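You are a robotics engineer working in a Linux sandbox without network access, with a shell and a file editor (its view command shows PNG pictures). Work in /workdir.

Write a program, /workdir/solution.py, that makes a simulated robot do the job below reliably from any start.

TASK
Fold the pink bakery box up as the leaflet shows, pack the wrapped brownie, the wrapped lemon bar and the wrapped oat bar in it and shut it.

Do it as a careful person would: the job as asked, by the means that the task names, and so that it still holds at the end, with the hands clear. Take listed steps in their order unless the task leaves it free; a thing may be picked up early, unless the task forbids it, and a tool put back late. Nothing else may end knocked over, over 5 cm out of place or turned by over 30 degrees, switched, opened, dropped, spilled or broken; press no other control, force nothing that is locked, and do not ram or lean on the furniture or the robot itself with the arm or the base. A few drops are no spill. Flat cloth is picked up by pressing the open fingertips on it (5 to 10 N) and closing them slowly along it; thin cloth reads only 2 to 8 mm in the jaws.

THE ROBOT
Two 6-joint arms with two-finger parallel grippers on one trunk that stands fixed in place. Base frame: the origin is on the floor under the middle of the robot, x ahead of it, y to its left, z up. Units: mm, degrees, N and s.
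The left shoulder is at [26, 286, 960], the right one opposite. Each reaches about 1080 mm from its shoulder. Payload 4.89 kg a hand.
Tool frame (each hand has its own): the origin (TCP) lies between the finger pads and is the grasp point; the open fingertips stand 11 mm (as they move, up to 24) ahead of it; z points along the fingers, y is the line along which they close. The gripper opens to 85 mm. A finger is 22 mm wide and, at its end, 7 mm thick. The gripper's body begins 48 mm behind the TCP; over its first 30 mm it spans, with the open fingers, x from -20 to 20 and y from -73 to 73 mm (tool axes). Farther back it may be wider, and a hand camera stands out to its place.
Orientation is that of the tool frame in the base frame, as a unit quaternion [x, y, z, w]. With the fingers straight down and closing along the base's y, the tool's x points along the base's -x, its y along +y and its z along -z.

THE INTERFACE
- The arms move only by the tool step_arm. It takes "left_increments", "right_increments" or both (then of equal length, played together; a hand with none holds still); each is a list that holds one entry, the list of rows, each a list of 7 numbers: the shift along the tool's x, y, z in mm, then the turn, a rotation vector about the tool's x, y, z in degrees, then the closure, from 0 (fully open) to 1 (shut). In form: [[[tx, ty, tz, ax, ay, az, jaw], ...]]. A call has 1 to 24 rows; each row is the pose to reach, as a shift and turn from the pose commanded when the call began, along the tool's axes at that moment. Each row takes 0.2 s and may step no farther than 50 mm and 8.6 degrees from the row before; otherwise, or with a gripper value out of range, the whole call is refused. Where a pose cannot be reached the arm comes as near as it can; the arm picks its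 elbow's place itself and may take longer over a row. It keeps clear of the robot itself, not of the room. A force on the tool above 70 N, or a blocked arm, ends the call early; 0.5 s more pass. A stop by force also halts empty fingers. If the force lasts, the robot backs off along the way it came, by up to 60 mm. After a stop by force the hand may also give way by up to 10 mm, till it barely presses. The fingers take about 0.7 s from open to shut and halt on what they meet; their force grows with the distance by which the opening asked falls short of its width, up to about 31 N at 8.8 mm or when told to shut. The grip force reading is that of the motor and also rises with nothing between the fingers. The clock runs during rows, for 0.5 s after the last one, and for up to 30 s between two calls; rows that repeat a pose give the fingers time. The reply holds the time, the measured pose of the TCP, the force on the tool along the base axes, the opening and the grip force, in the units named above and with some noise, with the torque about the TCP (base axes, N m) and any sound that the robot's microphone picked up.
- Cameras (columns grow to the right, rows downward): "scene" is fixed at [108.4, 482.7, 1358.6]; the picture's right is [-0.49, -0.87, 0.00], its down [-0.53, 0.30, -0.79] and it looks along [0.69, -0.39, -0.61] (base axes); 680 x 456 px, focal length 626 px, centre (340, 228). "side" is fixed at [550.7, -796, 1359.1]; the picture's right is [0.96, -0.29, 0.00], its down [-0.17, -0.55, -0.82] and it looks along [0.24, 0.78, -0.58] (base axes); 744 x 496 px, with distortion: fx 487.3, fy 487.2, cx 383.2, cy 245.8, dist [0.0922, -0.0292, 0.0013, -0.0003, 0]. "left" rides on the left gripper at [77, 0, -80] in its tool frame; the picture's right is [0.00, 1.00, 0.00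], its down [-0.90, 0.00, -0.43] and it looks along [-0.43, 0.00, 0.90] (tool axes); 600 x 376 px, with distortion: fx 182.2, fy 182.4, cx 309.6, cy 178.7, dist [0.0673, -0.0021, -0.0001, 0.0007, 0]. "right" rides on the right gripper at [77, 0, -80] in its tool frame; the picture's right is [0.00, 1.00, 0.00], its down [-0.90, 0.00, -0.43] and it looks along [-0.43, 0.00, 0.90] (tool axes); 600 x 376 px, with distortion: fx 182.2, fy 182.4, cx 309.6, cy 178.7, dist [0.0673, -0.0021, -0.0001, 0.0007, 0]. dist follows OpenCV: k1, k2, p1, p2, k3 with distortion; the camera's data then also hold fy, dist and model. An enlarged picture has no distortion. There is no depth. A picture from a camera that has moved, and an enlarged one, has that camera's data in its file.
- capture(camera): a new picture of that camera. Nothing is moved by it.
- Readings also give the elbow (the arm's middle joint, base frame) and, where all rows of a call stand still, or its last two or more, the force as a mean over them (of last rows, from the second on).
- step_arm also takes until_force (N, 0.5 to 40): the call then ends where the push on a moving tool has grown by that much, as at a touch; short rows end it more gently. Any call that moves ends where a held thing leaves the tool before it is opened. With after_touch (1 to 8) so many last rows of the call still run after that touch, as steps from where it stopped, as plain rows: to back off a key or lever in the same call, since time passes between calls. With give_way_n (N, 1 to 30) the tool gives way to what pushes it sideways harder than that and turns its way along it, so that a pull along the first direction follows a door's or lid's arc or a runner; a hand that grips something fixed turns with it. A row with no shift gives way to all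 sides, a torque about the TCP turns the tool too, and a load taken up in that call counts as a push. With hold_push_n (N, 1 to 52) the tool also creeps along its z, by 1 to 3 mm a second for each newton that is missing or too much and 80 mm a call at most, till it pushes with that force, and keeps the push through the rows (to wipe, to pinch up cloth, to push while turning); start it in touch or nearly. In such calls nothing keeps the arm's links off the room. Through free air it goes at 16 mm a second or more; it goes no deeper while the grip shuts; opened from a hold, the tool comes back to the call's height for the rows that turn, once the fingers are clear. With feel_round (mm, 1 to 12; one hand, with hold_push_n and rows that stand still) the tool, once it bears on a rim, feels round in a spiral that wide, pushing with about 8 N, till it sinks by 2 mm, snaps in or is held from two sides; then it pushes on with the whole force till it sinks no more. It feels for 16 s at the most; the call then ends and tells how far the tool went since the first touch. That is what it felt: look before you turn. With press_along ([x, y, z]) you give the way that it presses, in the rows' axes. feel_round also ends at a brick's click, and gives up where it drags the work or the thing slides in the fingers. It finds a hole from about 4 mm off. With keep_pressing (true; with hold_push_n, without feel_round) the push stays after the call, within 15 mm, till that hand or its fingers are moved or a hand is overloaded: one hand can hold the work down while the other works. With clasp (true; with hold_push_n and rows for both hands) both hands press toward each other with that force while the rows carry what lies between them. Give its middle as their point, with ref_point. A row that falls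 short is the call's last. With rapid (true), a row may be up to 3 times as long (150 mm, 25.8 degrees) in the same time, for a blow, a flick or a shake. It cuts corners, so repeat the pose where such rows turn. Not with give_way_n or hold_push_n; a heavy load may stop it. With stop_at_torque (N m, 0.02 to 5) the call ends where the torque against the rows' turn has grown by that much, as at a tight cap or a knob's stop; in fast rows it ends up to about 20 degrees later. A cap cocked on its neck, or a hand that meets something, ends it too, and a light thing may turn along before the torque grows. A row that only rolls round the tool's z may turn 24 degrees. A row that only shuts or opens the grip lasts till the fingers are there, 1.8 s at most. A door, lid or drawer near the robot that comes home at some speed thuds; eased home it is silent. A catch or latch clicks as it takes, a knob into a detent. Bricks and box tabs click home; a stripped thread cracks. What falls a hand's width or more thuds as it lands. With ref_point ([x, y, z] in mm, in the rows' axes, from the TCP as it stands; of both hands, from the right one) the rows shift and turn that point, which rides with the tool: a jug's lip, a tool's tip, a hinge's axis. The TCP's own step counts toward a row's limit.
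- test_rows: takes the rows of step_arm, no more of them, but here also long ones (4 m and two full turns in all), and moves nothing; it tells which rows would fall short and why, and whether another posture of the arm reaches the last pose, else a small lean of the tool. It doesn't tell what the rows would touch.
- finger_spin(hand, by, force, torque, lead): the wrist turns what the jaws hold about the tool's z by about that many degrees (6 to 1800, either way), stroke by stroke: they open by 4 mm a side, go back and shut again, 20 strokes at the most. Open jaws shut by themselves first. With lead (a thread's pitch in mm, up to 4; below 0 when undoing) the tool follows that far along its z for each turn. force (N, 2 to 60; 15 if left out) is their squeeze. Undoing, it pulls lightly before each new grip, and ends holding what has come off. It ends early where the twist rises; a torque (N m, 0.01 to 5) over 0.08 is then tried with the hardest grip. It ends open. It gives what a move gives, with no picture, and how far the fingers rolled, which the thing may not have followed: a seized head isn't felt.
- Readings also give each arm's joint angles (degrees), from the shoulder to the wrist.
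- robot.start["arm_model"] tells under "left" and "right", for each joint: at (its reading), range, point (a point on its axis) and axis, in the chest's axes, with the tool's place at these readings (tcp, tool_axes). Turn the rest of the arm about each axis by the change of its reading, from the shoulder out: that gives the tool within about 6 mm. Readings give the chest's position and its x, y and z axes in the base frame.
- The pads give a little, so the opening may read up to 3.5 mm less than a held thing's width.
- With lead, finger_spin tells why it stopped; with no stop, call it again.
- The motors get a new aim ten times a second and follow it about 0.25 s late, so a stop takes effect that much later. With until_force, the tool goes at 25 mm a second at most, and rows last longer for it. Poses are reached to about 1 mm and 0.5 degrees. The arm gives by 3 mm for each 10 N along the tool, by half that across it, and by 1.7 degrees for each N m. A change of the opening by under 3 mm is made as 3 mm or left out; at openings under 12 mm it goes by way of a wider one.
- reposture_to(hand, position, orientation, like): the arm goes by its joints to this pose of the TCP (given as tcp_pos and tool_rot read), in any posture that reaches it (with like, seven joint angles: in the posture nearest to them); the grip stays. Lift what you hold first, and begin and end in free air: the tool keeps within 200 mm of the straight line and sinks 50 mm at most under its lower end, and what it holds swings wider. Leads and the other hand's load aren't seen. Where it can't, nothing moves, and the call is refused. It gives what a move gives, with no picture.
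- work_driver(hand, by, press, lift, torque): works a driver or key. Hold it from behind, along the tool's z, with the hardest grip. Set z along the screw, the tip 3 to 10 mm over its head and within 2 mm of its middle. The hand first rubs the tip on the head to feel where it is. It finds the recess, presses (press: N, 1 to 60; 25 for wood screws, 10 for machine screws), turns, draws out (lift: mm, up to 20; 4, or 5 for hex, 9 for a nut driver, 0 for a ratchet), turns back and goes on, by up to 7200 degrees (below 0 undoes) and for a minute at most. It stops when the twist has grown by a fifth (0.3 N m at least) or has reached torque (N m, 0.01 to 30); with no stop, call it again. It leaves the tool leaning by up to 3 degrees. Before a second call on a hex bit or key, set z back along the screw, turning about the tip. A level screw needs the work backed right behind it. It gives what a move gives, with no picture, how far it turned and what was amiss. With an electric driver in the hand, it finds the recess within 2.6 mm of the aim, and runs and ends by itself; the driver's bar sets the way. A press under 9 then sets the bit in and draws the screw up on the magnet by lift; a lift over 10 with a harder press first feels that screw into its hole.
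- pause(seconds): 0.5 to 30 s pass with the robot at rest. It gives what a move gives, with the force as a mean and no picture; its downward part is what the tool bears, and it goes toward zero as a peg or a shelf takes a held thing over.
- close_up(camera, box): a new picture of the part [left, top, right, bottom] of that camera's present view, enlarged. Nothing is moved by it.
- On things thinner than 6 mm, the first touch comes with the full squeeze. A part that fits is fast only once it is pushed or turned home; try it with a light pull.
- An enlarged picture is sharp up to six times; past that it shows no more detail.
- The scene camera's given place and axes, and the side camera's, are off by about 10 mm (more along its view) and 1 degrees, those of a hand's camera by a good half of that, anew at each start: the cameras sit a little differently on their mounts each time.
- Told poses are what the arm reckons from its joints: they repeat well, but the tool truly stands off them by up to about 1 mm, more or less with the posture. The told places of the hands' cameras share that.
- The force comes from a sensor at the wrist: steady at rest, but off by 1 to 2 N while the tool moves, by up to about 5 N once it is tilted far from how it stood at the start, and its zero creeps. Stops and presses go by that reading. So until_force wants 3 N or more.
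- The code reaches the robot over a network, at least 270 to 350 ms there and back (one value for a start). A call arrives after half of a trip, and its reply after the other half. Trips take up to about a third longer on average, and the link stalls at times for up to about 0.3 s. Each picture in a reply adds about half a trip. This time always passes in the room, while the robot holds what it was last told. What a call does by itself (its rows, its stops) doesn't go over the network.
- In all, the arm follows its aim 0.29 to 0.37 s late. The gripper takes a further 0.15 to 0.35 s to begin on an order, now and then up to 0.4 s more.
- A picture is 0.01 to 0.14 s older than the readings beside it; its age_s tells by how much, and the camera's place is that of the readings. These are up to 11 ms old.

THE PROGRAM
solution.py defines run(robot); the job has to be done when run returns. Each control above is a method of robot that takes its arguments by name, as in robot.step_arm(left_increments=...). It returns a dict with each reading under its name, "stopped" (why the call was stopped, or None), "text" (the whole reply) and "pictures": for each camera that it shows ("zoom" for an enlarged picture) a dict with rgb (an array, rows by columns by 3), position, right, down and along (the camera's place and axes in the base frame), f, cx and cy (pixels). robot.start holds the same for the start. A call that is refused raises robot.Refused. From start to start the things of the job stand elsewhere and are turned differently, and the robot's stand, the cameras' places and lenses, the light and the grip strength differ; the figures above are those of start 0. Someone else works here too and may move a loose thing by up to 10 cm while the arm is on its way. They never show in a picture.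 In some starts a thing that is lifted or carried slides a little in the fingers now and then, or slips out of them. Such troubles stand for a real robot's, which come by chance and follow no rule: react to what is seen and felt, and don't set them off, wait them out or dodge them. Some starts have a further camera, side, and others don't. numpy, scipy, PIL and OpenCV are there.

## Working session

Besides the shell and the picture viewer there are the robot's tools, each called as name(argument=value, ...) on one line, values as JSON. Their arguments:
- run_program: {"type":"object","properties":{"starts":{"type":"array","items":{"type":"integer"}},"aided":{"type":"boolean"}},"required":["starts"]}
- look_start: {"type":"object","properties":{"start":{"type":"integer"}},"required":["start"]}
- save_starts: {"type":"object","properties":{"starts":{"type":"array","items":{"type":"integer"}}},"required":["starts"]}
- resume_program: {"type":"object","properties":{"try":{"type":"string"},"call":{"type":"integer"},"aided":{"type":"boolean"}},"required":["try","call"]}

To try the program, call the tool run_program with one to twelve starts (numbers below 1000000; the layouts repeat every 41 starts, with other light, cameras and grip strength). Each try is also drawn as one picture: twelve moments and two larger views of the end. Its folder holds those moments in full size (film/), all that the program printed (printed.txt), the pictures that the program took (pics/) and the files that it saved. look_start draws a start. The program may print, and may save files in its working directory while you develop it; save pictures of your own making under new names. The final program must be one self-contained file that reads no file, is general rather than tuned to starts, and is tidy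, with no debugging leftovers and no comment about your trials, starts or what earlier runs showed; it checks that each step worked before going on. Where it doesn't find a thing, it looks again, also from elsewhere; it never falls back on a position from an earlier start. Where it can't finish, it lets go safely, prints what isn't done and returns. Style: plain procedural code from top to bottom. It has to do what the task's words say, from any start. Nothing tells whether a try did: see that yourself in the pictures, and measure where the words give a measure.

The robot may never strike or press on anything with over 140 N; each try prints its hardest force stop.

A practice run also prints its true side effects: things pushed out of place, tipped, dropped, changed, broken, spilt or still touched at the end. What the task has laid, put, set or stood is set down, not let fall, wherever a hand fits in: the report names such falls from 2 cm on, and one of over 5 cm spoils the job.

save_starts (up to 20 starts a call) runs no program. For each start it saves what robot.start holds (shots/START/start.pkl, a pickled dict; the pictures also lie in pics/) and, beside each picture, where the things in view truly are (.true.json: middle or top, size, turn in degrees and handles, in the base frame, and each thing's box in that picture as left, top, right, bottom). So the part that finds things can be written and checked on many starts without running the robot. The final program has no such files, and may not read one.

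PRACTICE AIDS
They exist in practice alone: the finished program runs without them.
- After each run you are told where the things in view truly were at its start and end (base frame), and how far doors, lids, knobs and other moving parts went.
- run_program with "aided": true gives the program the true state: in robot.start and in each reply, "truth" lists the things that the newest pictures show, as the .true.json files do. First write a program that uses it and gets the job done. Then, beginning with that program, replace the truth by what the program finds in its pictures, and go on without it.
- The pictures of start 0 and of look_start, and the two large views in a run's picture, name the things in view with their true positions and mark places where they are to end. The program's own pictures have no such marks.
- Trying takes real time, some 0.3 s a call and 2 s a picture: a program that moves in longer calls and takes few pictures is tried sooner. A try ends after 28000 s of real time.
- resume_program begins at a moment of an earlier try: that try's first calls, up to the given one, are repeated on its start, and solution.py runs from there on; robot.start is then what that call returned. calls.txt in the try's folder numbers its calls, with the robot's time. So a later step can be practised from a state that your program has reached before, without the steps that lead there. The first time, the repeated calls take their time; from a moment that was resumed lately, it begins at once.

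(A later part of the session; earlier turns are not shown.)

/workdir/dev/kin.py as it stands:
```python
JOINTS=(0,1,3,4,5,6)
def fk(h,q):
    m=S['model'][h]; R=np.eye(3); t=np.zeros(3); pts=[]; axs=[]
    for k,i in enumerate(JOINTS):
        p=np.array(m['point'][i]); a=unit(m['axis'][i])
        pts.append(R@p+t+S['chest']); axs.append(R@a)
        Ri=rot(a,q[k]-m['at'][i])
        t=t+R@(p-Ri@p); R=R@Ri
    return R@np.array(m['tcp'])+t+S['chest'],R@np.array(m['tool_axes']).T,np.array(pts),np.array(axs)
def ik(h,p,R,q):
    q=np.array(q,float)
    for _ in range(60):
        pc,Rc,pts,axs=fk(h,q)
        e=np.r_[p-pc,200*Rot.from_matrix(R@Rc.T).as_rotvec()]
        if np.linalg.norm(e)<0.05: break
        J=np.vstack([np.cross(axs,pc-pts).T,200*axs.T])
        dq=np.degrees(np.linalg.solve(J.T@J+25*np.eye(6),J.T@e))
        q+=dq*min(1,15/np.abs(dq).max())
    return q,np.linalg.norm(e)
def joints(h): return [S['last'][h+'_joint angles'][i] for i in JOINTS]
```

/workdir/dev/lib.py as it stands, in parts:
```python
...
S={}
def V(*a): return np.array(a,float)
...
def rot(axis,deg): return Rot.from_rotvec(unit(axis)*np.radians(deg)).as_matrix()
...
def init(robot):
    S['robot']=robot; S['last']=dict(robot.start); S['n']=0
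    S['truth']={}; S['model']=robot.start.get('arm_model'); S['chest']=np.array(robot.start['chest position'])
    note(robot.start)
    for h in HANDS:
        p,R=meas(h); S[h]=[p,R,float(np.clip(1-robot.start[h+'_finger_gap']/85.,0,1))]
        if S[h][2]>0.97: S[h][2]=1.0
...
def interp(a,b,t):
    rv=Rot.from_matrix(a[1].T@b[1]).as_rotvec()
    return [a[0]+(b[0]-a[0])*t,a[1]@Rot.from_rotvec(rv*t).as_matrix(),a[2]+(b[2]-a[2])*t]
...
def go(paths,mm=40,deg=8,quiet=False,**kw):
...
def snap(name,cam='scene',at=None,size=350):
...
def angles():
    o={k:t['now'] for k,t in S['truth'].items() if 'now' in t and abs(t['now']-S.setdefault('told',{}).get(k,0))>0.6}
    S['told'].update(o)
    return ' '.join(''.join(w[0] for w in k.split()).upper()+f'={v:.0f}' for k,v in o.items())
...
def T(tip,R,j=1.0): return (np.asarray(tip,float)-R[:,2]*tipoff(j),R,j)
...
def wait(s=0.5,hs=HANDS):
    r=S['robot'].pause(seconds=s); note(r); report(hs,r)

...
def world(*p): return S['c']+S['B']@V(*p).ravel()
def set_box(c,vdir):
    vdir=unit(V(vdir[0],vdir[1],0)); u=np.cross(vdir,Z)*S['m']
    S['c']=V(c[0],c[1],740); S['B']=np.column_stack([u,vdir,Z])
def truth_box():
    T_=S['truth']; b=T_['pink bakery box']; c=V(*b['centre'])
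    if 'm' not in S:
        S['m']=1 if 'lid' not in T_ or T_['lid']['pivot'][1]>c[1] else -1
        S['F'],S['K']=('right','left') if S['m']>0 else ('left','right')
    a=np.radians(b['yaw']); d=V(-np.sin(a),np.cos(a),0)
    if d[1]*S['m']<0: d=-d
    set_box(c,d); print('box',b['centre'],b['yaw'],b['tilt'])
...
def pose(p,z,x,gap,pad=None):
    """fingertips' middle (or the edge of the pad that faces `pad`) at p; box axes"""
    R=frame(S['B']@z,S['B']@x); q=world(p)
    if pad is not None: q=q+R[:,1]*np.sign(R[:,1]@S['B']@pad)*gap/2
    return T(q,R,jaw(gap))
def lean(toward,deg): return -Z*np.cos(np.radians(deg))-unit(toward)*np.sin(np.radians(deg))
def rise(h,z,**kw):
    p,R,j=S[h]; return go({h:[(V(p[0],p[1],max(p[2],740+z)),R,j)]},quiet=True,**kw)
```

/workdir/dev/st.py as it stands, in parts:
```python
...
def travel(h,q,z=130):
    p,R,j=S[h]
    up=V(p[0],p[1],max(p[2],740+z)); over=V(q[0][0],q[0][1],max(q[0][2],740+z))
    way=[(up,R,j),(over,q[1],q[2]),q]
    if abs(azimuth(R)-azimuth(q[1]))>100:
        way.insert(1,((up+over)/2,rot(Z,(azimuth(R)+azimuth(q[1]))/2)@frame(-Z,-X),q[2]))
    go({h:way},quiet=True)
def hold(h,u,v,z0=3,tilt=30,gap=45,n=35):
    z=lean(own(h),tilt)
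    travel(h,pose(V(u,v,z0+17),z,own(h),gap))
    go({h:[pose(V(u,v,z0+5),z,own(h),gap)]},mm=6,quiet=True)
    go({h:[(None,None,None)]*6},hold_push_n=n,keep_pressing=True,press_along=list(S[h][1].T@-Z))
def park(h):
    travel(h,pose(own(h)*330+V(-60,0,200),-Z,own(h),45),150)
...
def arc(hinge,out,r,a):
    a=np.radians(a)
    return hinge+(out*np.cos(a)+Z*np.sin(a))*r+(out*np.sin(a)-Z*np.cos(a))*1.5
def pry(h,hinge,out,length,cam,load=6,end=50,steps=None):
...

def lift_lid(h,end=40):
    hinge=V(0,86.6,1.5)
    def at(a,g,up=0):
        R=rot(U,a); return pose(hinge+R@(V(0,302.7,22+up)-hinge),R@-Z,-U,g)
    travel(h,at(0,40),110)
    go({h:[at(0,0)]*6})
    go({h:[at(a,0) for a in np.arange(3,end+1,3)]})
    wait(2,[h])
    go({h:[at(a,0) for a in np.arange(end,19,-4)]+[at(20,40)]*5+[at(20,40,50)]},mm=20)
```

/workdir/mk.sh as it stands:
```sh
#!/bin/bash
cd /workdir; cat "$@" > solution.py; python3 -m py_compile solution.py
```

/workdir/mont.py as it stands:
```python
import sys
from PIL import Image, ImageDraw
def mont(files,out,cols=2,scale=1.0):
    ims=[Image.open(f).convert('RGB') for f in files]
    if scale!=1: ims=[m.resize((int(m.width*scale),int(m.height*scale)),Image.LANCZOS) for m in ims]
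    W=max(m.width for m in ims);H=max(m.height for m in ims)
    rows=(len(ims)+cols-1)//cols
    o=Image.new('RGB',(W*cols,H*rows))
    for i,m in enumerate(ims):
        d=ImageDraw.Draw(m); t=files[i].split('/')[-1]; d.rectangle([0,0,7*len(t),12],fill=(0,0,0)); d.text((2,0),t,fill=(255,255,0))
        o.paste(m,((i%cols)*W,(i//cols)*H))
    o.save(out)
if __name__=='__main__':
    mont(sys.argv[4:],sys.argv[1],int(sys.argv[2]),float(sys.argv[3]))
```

resume_program(try="022_start14", call=211, aided=true)

```text
start 14: the program ran to its end; ended at 645 s after 27 calls; force stops 0; side effects: none; picture: runs/023_start14/film.png
truly, at the start (base frame, mm): pink bakery box middle [758.0, -124.0, 741.0], turned 4.0 degrees; wrapped brownie middle [796.0, -482.0, 749.0], turned -5.0 degrees; pink bakery box inside top [758.0, -122.0, 743.0], turned 4.0 degrees; wrapped lemon bar middle [932.0, -378.0, 749.0], turned 97.0 degrees; wrapped oat bar middle [790.0, 288.0, 749.0], turned 134.0 degrees; pink bakery box left lid wing middle [633.0, 92.0, 741.0], turned to 0.0 degrees (shut 90.0, open 0.0); pink bakery box lid middle [741.0, 97.0, 741.0], turned to 0.0 degrees (shut 90.0, open 0.0); pink bakery box left back ear middle [632.0, -21.0, 741.0], turned to 0.0 degrees (shut 90.0, open 0.0); pink bakery box lid flap middle [733.0, 200.0, 741.0], turned to 0.0 degrees (shut 90.0, open 0.0); pink bakery box back wall middle [749.0, -11.0, 741.0], turned to -0.0 degrees (shut 90.0, open 0.0); pink bakery box left front ear middle [649.0, -245.0, 741.0], turned to -0.0 degrees (shut 90.0, open 0.0); pink bakery box right lid wing middle [848.0, 108.0, 741.0], turned to 0.0 degrees (shut 90.0, open 0.0); pink bakery box inner wall middle [772.0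, -296.0, 741.0], turned to -0.0 degrees (shut 90.0, open 0.0); pink bakery box left side middle [640.0, -133.0, 741.0], turned to 0.0 degrees (shut 90.0, open 0.0); pink bakery box wall top middle [769.0, -267.0, 741.0], turned to -0.0 degrees (shut 90.0, open 0.0); pink bakery box right back ear middle [867.0, -3.0, 741.0], turned to 0.0 degrees (shut 90.0, open 0.0)
truly, at the end (base frame, mm): pink bakery box middle [725.0, -121.0, 741.0], turned 1.0 degrees; wrapped brownie middle [796.0, -482.0, 749.0], turned -5.0 degrees; pink bakery box inside top [725.0, -120.0, 743.0], turned 1.0 degrees; wrapped lemon bar middle [932.0, -378.0, 749.0], turned 97.0 degrees; wrapped oat bar middle [790.0, 288.0, 749.0], turned 134.0 degrees; pink bakery box lid flap middle [724.0, -46.0, 934.0], turned to 103.0 degrees (shut 90.0, open 0.0); pink bakery box wall top middle [726.0, -205.0, 795.0], turned to 80.5 degrees (shut 90.0, open 0.0); pink bakery box front wall middle [726.0, -208.0, 768.0], turned to 89.5 degrees (shut 90.0, open 0.0); pink bakery box inner wall middle [726.0, -201.0, 770.0], turned to 98.6 degrees (shut 90.0, open 0.0); pink bakery box left front ear middle [664.0, -206.0, 768.0], turned to 89.6 degrees (shut 90.0, open 0.0); pink bakery box lid middle [723.0, -13.0, 862.0], turned to 50.1 degrees (shut 90.0, open 0.0); pink bakery box right lid wing middle [810.0, -33.0, 862.0], turned to 91.1 degrees (shut 90.0, open 0.0); pink bakery box left lid wing middle [636.0, -35.0, 862.0], turned to 88.1 degrees (shut 90.0, open 0.0); pink bakery box right side middle [817.0, -120.0, 768.0], turned to 89.5 degrees (shut 90.0, open 0.0); pink bakery box left side middle [633.0, -123.0, 768.0], turned to 89.5 degrees (shut 90.0, open 0.0); pink bakery box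 right back ear middle [786.0, -35.0, 768.0], turned to 86.7 degrees (shut 90.0, open 0.0)
truly, parts that move: pink bakery box left lid wing turns from 90 (shut) to 0 (open) degrees: 0 at the start, 0 to 88.1 on the way, 88.1 at the end; pink bakery box lid turns from 90 (shut) to 0 (open) degrees: 0 at the start, -2.1 to 92.3 on the way, 50.1 at the end; pink bakery box left back ear turns from 90 (shut) to 0 (open) degrees: 0 at the start, 0 to 90 on the way, 87.5 at the end; pink bakery box lid flap turns from 90 (shut) to 0 (open) degrees: 0 at the start, 0 to 103.5 on the way, 103 at the end; pink bakery box back wall turns from 90 (shut) to 0 (open) degrees: -0 at the start, -0 to 90.5 on the way, 88.5 at the end; pink bakery box left front ear turns from 90 (shut) to 0 (open) degrees: -0 at the start, -0 to 89.7 on the way, 89.6 at the end; pink bakery box right lid wing turns from 90 (shut) to 0 (open) degrees: 0 at the start, 0 to 91.1 on the way, 91.1 at the end; pink bakery box inner wall turns from 90 (shut) to 0 (open) degrees: -0 at the start, -0 to 98.7 on the way, 98.6 at the end
[4 t=591.7] R tip=[-1.6, -74.6, 60.9] e=[-1.6, 0.5, -0.0]/0.4 F=[-3.1, 1.3, 20.3] g=45.6  IW=99 FW=90 WT=80 LF=104 RS=89 LS=89 LFE=90 RBE=86 LBE=87 BW=40 RLW=91 LLW=84
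[7 t=604.2] L tip=[0.2, 175.8, 172.8] e=[0.2, -0.5, 0.2]/0.2 F=[2.5, -1.0, 1.0] g=0.0  L=2
[8 t=607.2] L tip=[0.4, 95.6, 194.8] e=[0.4, -0.0, 0.3]/0.2 F=[2.2, -0.9, 1.4] g=0.0  BW=85 L=5
[11 t=611.6] L tip=[0.2, 13.4, 174.3] e=[0.3, 0.2, 0.5]/0.2 F=[2.6, 0.2, 2.3] g=0.0  BW=90 L=31
[12 t=613.3] L tip=[-0.2, -11.3, 155.0] e=[-0.2, 0.0, 0.5]/0.2 F=[2.5, -0.5, 1.8] g=0.0  L=44 LLW=85
[14 t=616.1] L tip=[0.1, -33.5, 127.3] e=[0.1, -0.1, 0.7]/0.3 F=[1.3, -0.8, 2.3] g=0.0  L=58 LLW=87 RFE=90
[16 t=618.3] R tip=[-1.9, -96.2, 74.0] e=[-0.2, 68.4, -36.9]/0.1 F=[1.4, 0.3, -0.5] g=44.5 stopped in row 4 (right hand): the held thing left the tool; the commanded pose is now the measured one L=56
[18 t=622.6] L tip=[0.9, -43.1, 108.1] e=[0.8, -0.1, 0.6]/0.5 F=[2.2, -0.5, 2.2] g=0.0  L=65
[19 t=624.2] L tip=[0.8, -49.4, 87.8] e=[0.8, 0.1, 0.6]/0.4 F=[2.2, -1.0, 2.2] g=0.0  L=76
[21 t=626.3] L tip=[1.1, -52.2, 74.0] e=[1.1, 0.1, 0.8]/0.6 F=[2.0, -0.9, 2.3] g=0.0  L=82 LLW=88
[22 t=627.8] L tip=[0.7, -53.2, 54.5] e=[0.7, 0.3, 2.8]/0.6 F=[1.1, -0.8, 6.3] g=0.0  RS=90 LS=90 L=92
[24 t=630.9] L tip=[1.4, -53.1, 81.9] e=[1.4, 0.4, 0.2]/0.5 F=[1.7, -0.9, 0.8] g=0.0  BW=88 L=81
L=50
[27 t=644.1] L tip=[1.0, -52.7, 177.6] e=[1.0, 0.8, -0.1]/0.5 F=[1.7, -1.1, 0.3] g=0.0 R tip=[-2.4, -165.1, 111.3] e=[-0.3, -0.4, 0.4]/0.2 F=[1.3, -0.3, 0.0] g=44.5  

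box [725.0, -121.0, 741.0] 1.0 0
```

```bash
cd /workdir; python3 mont.py pics/m.png 3 0.85 runs/023_start14/s0[1-6]*.png; grep -n close_up runs/023_start14/calls.txt | tail -7
```

```text
220:220 608.0 s close_up
223:223 613.7 s close_up
225:225 616.4 s close_up
230:230 624.5 s close_up
233:233 628.3 s close_up
236:236 632.8 s close_up
238:238 644.4 s close_up
```

View /workdir/pics/m.png

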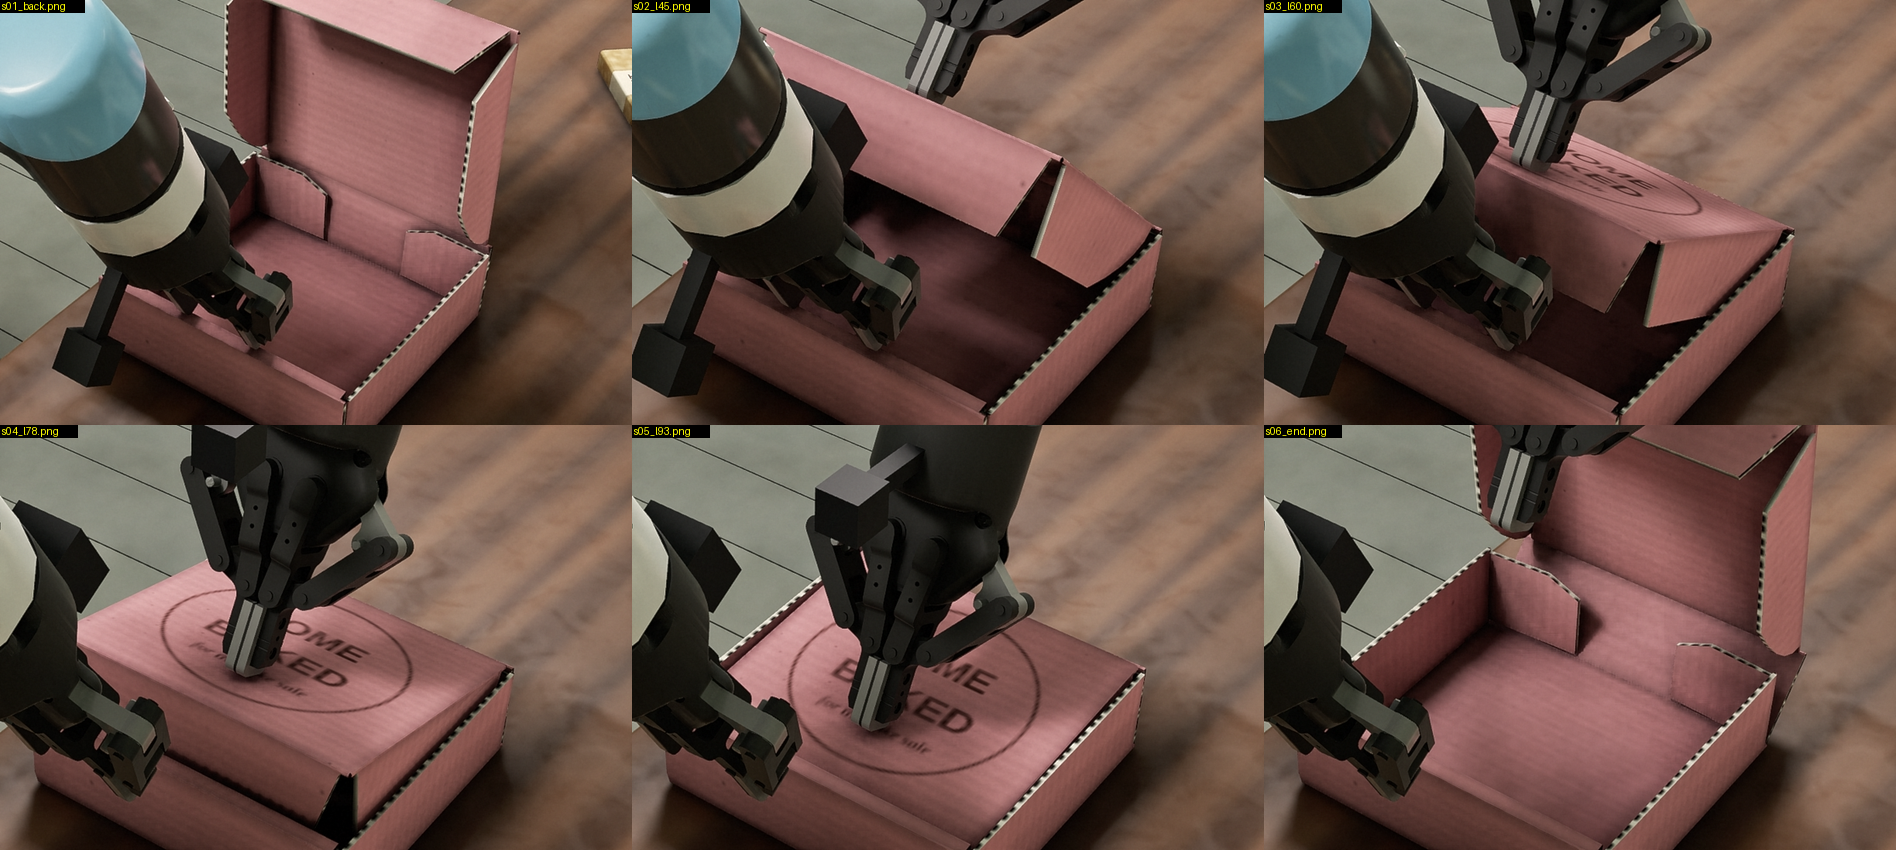

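```bash
cd /workdir; python3 - <<'E'
s=open('dev/st.py').read()
a=s.index('def lift_lid')
s=s[:a]+'''def flap_and_lift(F,K):
    hinge=V(0,302.7,1.5); z=lean(W,6)
    pry(K,hinge,W,44.3,-U)
    at=lambda p,g: pose(p,z,-U,g,-W)
    def tip_at(a):
        p=arc(hinge,W,44.3,a)+z*10 if a<84 else arc(hinge,W,34.3,a); p[2]=max(p[2],2.5); return p
    first=tip_at(19)+W*10
    go({K:[at(first+W*6+Z*45,45),at(first+W*6,45)]},mm=20,quiet=True)
    go({K:[at(tip_at(a),np.interp(a,[60,90],[45,25])) for a in np.arange(19,110,5)]},mm=12)
    def held(a,f,g,up=0):
        d=rot(U,a+f)@W
        return pose(V(0,86.6,1.5)+rot(U,a)@V(0,216.1,0)+d*(22+up),-d,-U,g)
    go({K:[held(0,90,10)]*2+[held(0,90,0)]*4},mm=5)
    hold(F,0,0)
    go({K:[held(a,90-a/2,0) for a in np.arange(3,61,3)]})
    wait(3,[K])
    go({K:[held(a,60,0) for a in np.arange(60,27,-4)]+[held(28,60,60)]*5+[held(28,60,60,50)]},mm=20)
def shut(F,K):
    back=V(0,86.6,1.5); top=V(0,86.6,54.5)
    hold(F,0,-75,58,tilt=45,n=20)
    at=lambda p,t,g: pose(p,lean(W,t),-U,g,W)
    out=lambda a: arc(V(0,0,0),W,0,a)/1.5
    first=lambda a: at(arc(back,W,np.interp(a,[45,90],[193,135]),a)+out(a)*5,45,0)
    def second(l):
        p=arc(top,W,80,90+l)+out(90+l)*np.interp(l,[0,45],[4,-0.5])
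        t=min(45,np.degrees(np.arccos(min(1,(88.3+np.interp(l,[45,62],[8,0])-p[1])/85))))
        return at(p,t,85)
    travel(K,at(V(0,330,50),45,0),200)
    go({K:[first(a) for a in np.arange(12,91,6)]+[second(0)]*3+[second(l) for l in np.arange(5,56,5)]},mm=15)
    snap('l55','side',world(0,0,80),400)
    go({F:[(S[F][0]+V(0,-30*S['m'],20),None,None)]},mm=10,quiet=True)
    z=lean(-W,12); face=V(0,np.cos(np.radians(12)),np.sin(np.radians(12)))
    hinge=top+rot(U,90+66)@V(0,163.1,0)
    guide=lambda f: pose(arc(hinge,W,44.3,156+f)+z*14-face*11,z,-W,0)
    g0=guide(45); go({F:[(g0[0]-S['B']@W*25,g0[1],g0[2])]},quiet=True)
    go({K:[second(l) for l in np.arange(57,66.1,3)]})
    go({F:[g0]+[guide(f) for f in np.arange(50,76,5)]},mm=8)
    snap('f75','side',world(0,0,80),330)
    go({F:[guide(f) for f in np.arange(80,103,4)]})
    snap('f100','side',world(0,0,80),330)
    go({K:[second(l) for l in np.arange(68,82.1,1.5)]})
    snap('l82','side',world(0,0,80),330)
    go({F:[(S[F][0]+V(0,-25*S['m'],30),None,None)]},mm=10,quiet=True)
    go({K:[second(l) for l in np.arange(83,97.1,1.5)]})
    travel(F,pose(V(0,-50,70),lean(-W,20),-W,0),110)
    go({F:[(None,None,None)]*10},hold_push_n=15,press_along=list(S[F][1].T@-Z))
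    snap('press','side',world(0,0,80),330)
    rise(K,200); rise(F,200)
'''
open('dev/st.py','w').write(s)
E
cat > dev/r.py <<'E'
def run(robot):
    init(robot); S['m']=1; S['F'],S['K']=F,K='right','left'; set_box(V(724.5,-105,0),rot(Z,0.3)@Y)
    park(K); hold(F,0,185)
    flap_and_lift(F,K)
    snap('lift','side',world(0,100,80),500); print(angles()); truth_box()
    shut(F,K)
    snap('end','side',world(0,0,60),330); print(angles()); wait(20); snap('end','side',world(0,0,60),330); print(angles()); truth_box()
E
./mk.sh dev/lib.py dev/kin.py dev/st.py dev/r.py
```

```text
(no output)
```

resume_program(try="021_start14", call=168, aided=true)

```text
start 14: the program ran to its end; ended at 587 s after 50 calls; force stops 0; side effects: none; picture: runs/024_start14/film.png
truly, at the start (base frame, mm): pink bakery box middle [758.0, -124.0, 741.0], turned 4.0 degrees; wrapped brownie middle [796.0, -482.0, 749.0], turned -5.0 degrees; pink bakery box inside top [758.0, -122.0, 743.0], turned 4.0 degrees; wrapped lemon bar middle [932.0, -378.0, 749.0], turned 97.0 degrees; wrapped oat bar middle [790.0, 288.0, 749.0], turned 134.0 degrees; pink bakery box left lid wing middle [633.0, 92.0, 741.0], turned to 0.0 degrees (shut 90.0, open 0.0); pink bakery box lid middle [741.0, 97.0, 741.0], turned to 0.0 degrees (shut 90.0, open 0.0); pink bakery box left back ear middle [632.0, -21.0, 741.0], turned to 0.0 degrees (shut 90.0, open 0.0); pink bakery box lid flap middle [733.0, 200.0, 741.0], turned to 0.0 degrees (shut 90.0, open 0.0); pink bakery box back wall middle [749.0, -11.0, 741.0], turned to -0.0 degrees (shut 90.0, open 0.0); pink bakery box left front ear middle [649.0, -245.0, 741.0], turned to -0.0 degrees (shut 90.0, open 0.0); pink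 bakery box right lid wing middle [848.0, 108.0, 741.0], turned to 0.0 degrees (shut 90.0, open 0.0); pink bakery box inner wall middle [772.0, -296.0, 741.0], turned to -0.0 degrees (shut 90.0, open 0.0); pink bakery box left side middle [640.0, -133.0, 741.0], turned to 0.0 degrees (shut 90.0, open 0.0); pink bakery box wall top middle [769.0, -267.0, 741.0], turned to -0.0 degrees (shut 90.0, open 0.0); pink bakery box right back ear middle [867.0, -3.0, 741.0], turned to 0.0 degrees (shut 90.0, open 0.0)
truly, at the end (base frame, mm): pink bakery box middle [726.0, -116.0, 742.0], turned 1.0 degrees; wrapped brownie middle [796.0, -482.0, 749.0], turned -5.0 degrees; pink bakery box inside top [726.0, -115.0, 743.0], turned 1.0 degrees; wrapped lemon bar middle [932.0, -378.0, 749.0], turned 97.0 degrees; wrapped oat bar middle [790.0, 288.0, 749.0], turned 134.0 degrees; pink bakery box wall top middle [727.0, -200.0, 795.0], turned to 80.2 degrees (shut 90.0, open 0.0); pink bakery box lid middle [726.0, -109.0, 791.0], turned to 94.5 degrees (shut 90.0, open 0.0); pink bakery box inner wall middle [727.0, -196.0, 770.0], turned to 98.9 degrees (shut 90.0, open 0.0); pink bakery box front wall middle [727.0, -203.0, 768.0], turned to 89.6 degrees (shut 90.0, open 0.0); pink bakery box lid flap middle [727.0, -192.0, 766.0], turned to 85.3 degrees (shut 90.0, open 0.0); pink bakery box back wall middle [725.0, -29.0, 768.0], turned to 87.8 degrees (shut 90.0, open 0.0); pink bakery box right front ear middle [789.0, -199.0, 768.0], turned to 89.6 degrees (shut 90.0, open 0.0); pink bakery box right back ear middle [787.0, -32.0, 768.0], turned to 89.8 degrees (shut 90.0, open 0.0); pink bakery box left back ear middle [663.0, -34.0, 768.0], turned to 89.8 degrees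 (shut 90.0, open 0.0); pink bakery box right lid wing middle [812.0, -111.0, 770.0], turned to 91.1 degrees (shut 90.0, open 0.0); pink bakery box left lid wing middle [638.0, -113.0, 770.0], turned to 88.1 degrees (shut 90.0, open 0.0)
truly, parts that move: pink bakery box left lid wing turns from 90 (shut) to 0 (open) degrees: 0 at the start, 0 to 88.1 on the way, 88.1 at the end; pink bakery box lid turns from 90 (shut) to 0 (open) degrees: 0 at the start, -0.6 to 94.5 on the way, 94.5 at the end; pink bakery box left back ear turns from 90 (shut) to 0 (open) degrees: 0 at the start, 0 to 90.9 on the way, 89.8 at the end; pink bakery box lid flap turns from 90 (shut) to 0 (open) degrees: 0 at the start, 0 to 111.5 on the way, 85.3 at the end; pink bakery box back wall turns from 90 (shut) to 0 (open) degrees: -0 at the start, -0.1 to 90.5 on the way, 87.8 at the end; pink bakery box left front ear turns from 90 (shut) to 0 (open) degrees: -0 at the start, -0 to 90.6 on the way, 89.6 at the end; pink bakery box right lid wing turns from 90 (shut) to 0 (open) degrees: 0 at the start, 0 to 163.6 on the way, 91.1 at the end; pink bakery box inner wall turns from 90 (shut) to 0 (open) degrees: -0 at the start, -0 to 98.9 on the way, 98.9 at the end
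t=472.4] L tip=[0.1, 323.6, 2.8] e=[-0.0, 4.3, 0.0]/0.6 F=[3.3, 13.5, 0.8] g=46.7  LF=1
[11 t=477.4] L tip=[0.2, 309.8, 34.4] e=[0.0, 3.1, 1.7]/0.5 F=[0.6, 8.9, 4.7] g=46.4  LF=46
[12 t=479.1] L tip=[-0.5, 316.7, 45.3] e=[-0.6, -0.1, 0.4]/0.4 F=[0.8, -0.6, 0.0] g=44.8  LF=20
[14 t=486.1] L tip=[-0.1, 281.2, 36.6] e=[-0.1, 0.6, 0.8]/0.2 F=[-0.9, 2.6, 1.3] g=26.4  LF=105
[15 t=489.6] L tip=[-0.5, 302.8, 24.0] e=[-0.5, 0.2, 0.5]/0.4 F=[-0.2, 0.9, 2.1] g=2.9  LF=90
[16 t=491.1] R tip=[-1.0, 184.8, 84.7] e=[-2.2, 185.2, 64.9]/1.2 F=[1.5, 0.0, -0.6] g=44.0 stopped in row 3 (right hand): the held thing left the tool; the commanded pose is now the measured one 
[19 t=497.6] R tip=[1.1, 0.5, 7.3] e=[1.2, 0.3, -0.8]/0.7 F=[-3.8, 0.8, 35.6] g=46.4  LF=89 FW=90 LFE=90 RFE=90
[20 t=502.7] L tip=[-0.1, 184.7, 207.2] e=[-0.0, 1.5, -0.2]/1.1 F=[3.6, -1.5, -5.6] g=3.2  BW=53 LF=57
[21 t=506.6] L tip=[-0.2, 184.8, 207.2] e=[-0.2, 1.5, -0.3]/1.0 F=[2.3, -1.3, -5.4] g=3.2  
[22 t=510.9] L tip=[-0.6, 281.2, 176.1] e=[-0.5, 1.5, 1.2]/0.7 F=[0.8, -0.6, -0.5] g=60.5  BW=20 LF=54

box [726.0, -106.0, 741.0] 1.0 0
[25 t=513.6] R tip=[-2.2, 1.9, 87.2] e=[-3.8, 81.5, 15.7]/15.1 F=[2.2, -0.5, -1.3] g=44.0 stopped in row 3 (right hand): the held thing left the tool; the commanded pose is now the measured one 
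[28 t=519.4] R tip=[0.1, -75.2, 63.2] e=[0.2, -0.3, 0.0]/0.7 F=[-3.2, 0.1, 21.3] g=45.6  
[30 t=528.3] L tip=[0.7, 142.8, 152.6] e=[0.6, 1.2, 2.5]/0.7 F=[2.9, 0.0, 1.7] g=0.0  L=9
[31 t=533.9] L tip=[1.3, 56.7, 80.2] e=[1.3, 0.3, 3.0]/0.9 F=[1.4, -0.6, 2.6] g=84.8  L=52 BW=90 LBE=90 RBE=90
[35 t=540.3] L tip=[1.1, 51.9, 70.6] e=[1.1, 0.9, 3.1]/0.8 F=[1.9, -0.8, 2.2] g=84.8  L=60 LLW=87
[36 t=543.3] R tip=[0.0, -99.5, 63.1] e=[-0.0, 0.0, -8.3]/0.6 F=[0.4, -1.3, 0.1] g=0.0  LF=78
[38 t=546.4] R tip=[-0.2, -83.1, 57.4] e=[-0.2, -0.4, -4.7]/0.7 F=[-1.0, -5.0, 5.8] g=0.0  BW=90 LF=98 LFE=90 RFE=90
[40 t=550.0] L tip=[1.5, 47.5, 59.6] e=[1.5, -0.2, 5.6]/1.1 F=[1.1, 0.1, 5.7] g=86.1  L=78 BW=86 LBE=89 RBE=89 LF=112 FW=90
[43 t=555.5] L tip=[1.1, 46.9, 38.5] e=[1.1, -0.5, 4.5]/0.9 F=[0.4, -1.0, 5.5] g=85.1  L=94 BW=89 LBE=91 RBE=91 LF=86 FW=90 LFE=90 RFE=90
[45 t=560.5] R tip=[-0.4, -49.7, 52.7] e=[-0.4, 0.4, -17.3]/0.5 F=[-6.0, 0.7, 15.1] g=0.0  LBE=90 RBE=90 LF=86
L=94 BW=88 LLW=88 LS=90 RS=90
[50 t=586.5] L tip=[2.0, 49.0, 191.7] e=[2.0, 1.5, 2.5]/0.5 F=[1.1, -1.0, 0.6] g=84.8 R tip=[0.0, -49.8, 170.4] e=[0.4, 0.0, -6.4]/0.1 F=[0.6, 0.8, -0.4] g=0.0  

box [726.0, -116.0, 742.0] 1.0 0
```

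```bash
cd /workdir; python3 mont.py pics/m.png 4 0.66 $(ls -d runs/*/ | sort | tail -1)s0[1-8]*.png
```

```text
(no output)
```

```bash
cd /workdir; ls; ls dev runs; cat mk.sh last.sh; cat dev/lib.py
```

```text
__pycache__
dev
geo.py
last.sh
mk.sh
mont.py
off.py
outl.py
pics
rect.py
runs
shots
solution.py
start0
dev:
e1.py
e2.py
e3.py
e4.py
e5.py
e6.py
kin.py
lib.py
r.py
st.py

runs:
003_start6
004_start14
005_start14
006_start14
007_start14
008_start14
009_start14
010_start14
011_start14
012_start14
013_start14
014_start14
015_start14
016_start14
017_start14
018_start14
019_start14
020_start14
021_start14
022_start14
023_start14
024_start14
#!/bin/bash
cd /workdir; cat "$@" > solution.py; python3 -m py_compile solution.py
#!/bin/bash
# show last run
cd /workdir; d=$(ls -d runs/*/ | sort | tail -1); echo $d; cut -c1-${W:-330} $d/printed.txt | tail -${1:-60}; ls $d/s*.png >/dev/null 2>&1 && python3 mont.py pics/m.png ${2:-3} ${3:-0.85} $d/s[0-9]*.png
import time
import numpy as np
import cv2
from PIL import Image
from scipy.spatial.transform import Rotation as Rot

HANDS=('left','right')
S={}
def V(*a): return np.array(a,float)
def unit(v): v=np.asarray(v,float); return v/np.linalg.norm(v)
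def rot(axis,deg): return Rot.from_rotvec(unit(axis)*np.radians(deg)).as_matrix()
X,Y,Z=V(1,0,0),V(0,1,0),V(0,0,1)
def frame(z,x):
    z=unit(z); x=unit(np.asarray(x,float)-z*np.dot(x,z)); return np.column_stack([x,np.cross(z,x),z])
def meas(h,r=None):
    r=r or S['last']
    return np.array(r[h+'_tcp_pos'],float),Rot.from_quat(r[h+'_tool_rot']).as_matrix()
def force(h): return np.array(S['last'][h+'_contact_force'],float)
def init(robot):
    S['robot']=robot; S['last']=dict(robot.start); S['n']=0
    S['truth']={}; S['model']=robot.start.get('arm_model'); S['chest']=np.array(robot.start['chest position'])
    note(robot.start)
    for h in HANDS:
        p,R=meas(h); S[h]=[p,R,float(np.clip(1-robot.start[h+'_finger_gap']/85.,0,1))]
        if S[h][2]>0.97: S[h][2]=1.0
def note(r):
    S['last'].update({k:v for k,v in r.items() if k!='pictures'})
    for t in r.get('truth') or []: S['truth'][t['name'].replace('pink bakery box ','')]=dict(t,t=S['last']['time'])
def sync(h):
    S[h][0],S[h][1]=meas(h)
def interp(a,b,t):
    rv=Rot.from_matrix(a[1].T@b[1]).as_rotvec()
    return [a[0]+(b[0]-a[0])*t,a[1]@Rot.from_rotvec(rv*t).as_matrix(),a[2]+(b[2]-a[2])*t]
def ang(Ra,Rb): return np.degrees(np.linalg.norm(Rot.from_matrix(Ra.T@Rb).as_rotvec()))
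def dense(paths,mm,deg):
    cur={h:S[h] for h in paths}; out={h:[] for h in paths}
    for i in range(max(len(p) for p in paths.values())):
        nxt={}
        for h,p in paths.items():
            w=p[min(i,len(p)-1)]
            nxt[h]=[cur[h][k] if w[k] is None else w[k] for k in range(3)]
        n=max(max(np.linalg.norm(nxt[h][0]-cur[h][0])/mm,ang(nxt[h][1],cur[h][1])/deg) for h in paths)
        n=max(1,int(np.ceil(n-1e-6)))
        for h in paths:
            for k in range(1,n+1):
                q=interp(cur[h],nxt[h],k/n); q[2]=nxt[h][2]; out[h].append(q)
        cur=nxt
    return out
def rows_of(h,poses):
    p0,R0,_=S[h]
    return [[float(v) for v in np.r_[R0.T@(p-p0),np.degrees(Rot.from_matrix(R0.T@R).as_rotvec()),j]] for p,R,j in poses]
def go(paths,mm=40,deg=8,quiet=False,**kw):
    d=dense(paths,mm,deg); n=len(next(iter(d.values()))); i=0; again=0
    while i<n:
        args={h+'_increments':[rows_of(h,d[h][i:i+24])] for h in d}
        r=S['robot'].step_arm(**args,**kw); note(r); S['reply']=r
        for h in d: S[h]=list(d[h][i:i+24][-1])
        if not quiet or r['stopped']: report(d,r)
        short='out of reach' in r['text'] or 'approached' in r['text']
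        if r['stopped'] or short or 'hold_push_n' in kw or 'give_way_n' in kw:
            for h in d: sync(h)
        if short: raise RuntimeError('short: '+extra(r))
        if r['stopped'] and 'passed its limit' in r['text']: raise RuntimeError('force: '+extra(r))
        if r['stopped'] and 'left the tool' in r['text'] and again<6:
            again+=1
            k=i+int(np.argmin([sum(np.linalg.norm(d[h][m][0]-S[h][0])+ang(d[h][m][1],S[h][1]) for h in d) for m in range(i,min(n,i+24))]))
            d=dense({h:d[h][k:] for h in d},mm,deg); n=len(next(iter(d.values()))); i=0
            continue
        if r['stopped']: return r['stopped']
        i+=24
    return None
def extra(r):
    return ' | '.join(l[:110] for l in r['text'].split('\n') if not l.startswith(('time','left_','right_','chest','left joints','right joints')))
def report(hs,r):
    s=f"[{S['robot']._n} t={r['time']:.1f}]"
    for h in hs:
        p,R=meas(h)
        s+=f" {h[0].upper()} tip={np.round(local(tip(h)),1).tolist()} e={np.round(p-S[h][0],1).tolist()}/{ang(R,S[h][1]):.1f} F={r[h+'_contact_force']} g={r[h+'_finger_gap']}"
    print(s,extra(r),angles() if S['truth'] else '')
def snap(name,cam='scene',at=None,size=350):
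    rb=S['robot']
    if at is None:
        r=rb.capture(camera=cam); p=r['pictures'][cam]
    else:
        c=rb.start.get('pictures',{}).get(cam) or S.setdefault('cams',{}).get(cam)
        if c is None: r=rb.capture(camera=cam); note(r); c=S['cams'][cam]=r['pictures'][cam]
        d=np.asarray(at)-c['position']; z=d@c['along']
        u=c['cx']+c['f']*(d@c['right'])/z; v=c['cy']+c['f']*(d@c['down'])/z; w=size/2*c['f']/z
        H,W=c['rgb'].shape[:2]
        r=rb.close_up(camera=cam,box=[int(max(0,u-w)),int(max(0,v-w*.67)),int(min(W,u+w)),int(min(H,v+w*.67))]); p=r['pictures']['zoom']
    note(r); S['n']+=1
    Image.fromarray(p['rgb']).save(f"s{S['n']:02d}_{name}.png")
    return p
def angles():
    o={k:t['now'] for k,t in S['truth'].items() if 'now' in t and abs(t['now']-S.setdefault('told',{}).get(k,0))>0.6}
    S['told'].update(o)
    return ' '.join(''.join(w[0] for w in k.split()).upper()+f'={v:.0f}' for k,v in o.items())
def true_box():
    b=S['truth']['pink bakery box']; c=np.array(b['centre'],float); c[2]=740
    a=b['yaw']
    if 'lid' in S['truth'] and abs(S['truth']['lid']['pivot'][2]-741)<2 and S['truth']['lid']['t']==b['t']:
        d=np.array(S['truth']['lid']['pivot'])-c; a=np.degrees(np.arctan2(d[1],d[0]))-90
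    return c,rot(Z,a)

def tipoff(j):
    y=55.0-42.5*j
    return 11.3+np.sqrt(57.1**2-(y-18)**2)-np.sqrt(57.1**2-37**2)
def T(tip,R,j=1.0): return (np.asarray(tip,float)-R[:,2]*tipoff(j),R,j)
def tip(h): p,R=meas(h); return p+R[:,2]*tipoff(S[h][2])
def wait(s=0.5,hs=HANDS):
    r=S['robot'].pause(seconds=s); note(r); report(hs,r)

def local(p): return S['B'].T@(p-S['c']) if 'B' in S else p
def world(*p): return S['c']+S['B']@V(*p).ravel()
def set_box(c,vdir):
    vdir=unit(V(vdir[0],vdir[1],0)); u=np.cross(vdir,Z)*S['m']
    S['c']=V(c[0],c[1],740); S['B']=np.column_stack([u,vdir,Z])
def truth_box():
    T_=S['truth']; b=T_['pink bakery box']; c=V(*b['centre'])
    if 'm' not in S:
        S['m']=1 if 'lid' not in T_ or T_['lid']['pivot'][1]>c[1] else -1
        S['F'],S['K']=('right','left') if S['m']>0 else ('left','right')
    a=np.radians(b['yaw']); d=V(-np.sin(a),np.cos(a),0)
    if d[1]*S['m']<0: d=-d
    set_box(c,d); print('box',b['centre'],b['yaw'],b['tilt'])
def jaw(gap): return float(np.clip(1-gap/85.,0,1))
def pose(p,z,x,gap,pad=None):
    """fingertips' middle (or the edge of the pad that faces `pad`) at p; box axes"""
    R=frame(S['B']@z,S['B']@x); q=world(p)
    if pad is not None: q=q+R[:,1]*np.sign(R[:,1]@S['B']@pad)*gap/2
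    return T(q,R,jaw(gap))
def lean(toward,deg): return -Z*np.cos(np.radians(deg))-unit(toward)*np.sin(np.radians(deg))
def rise(h,z,**kw):
    p,R,j=S[h]; return go({h:[(V(p[0],p[1],max(p[2],740+z)),R,j)]},quiet=True,**kw)
```

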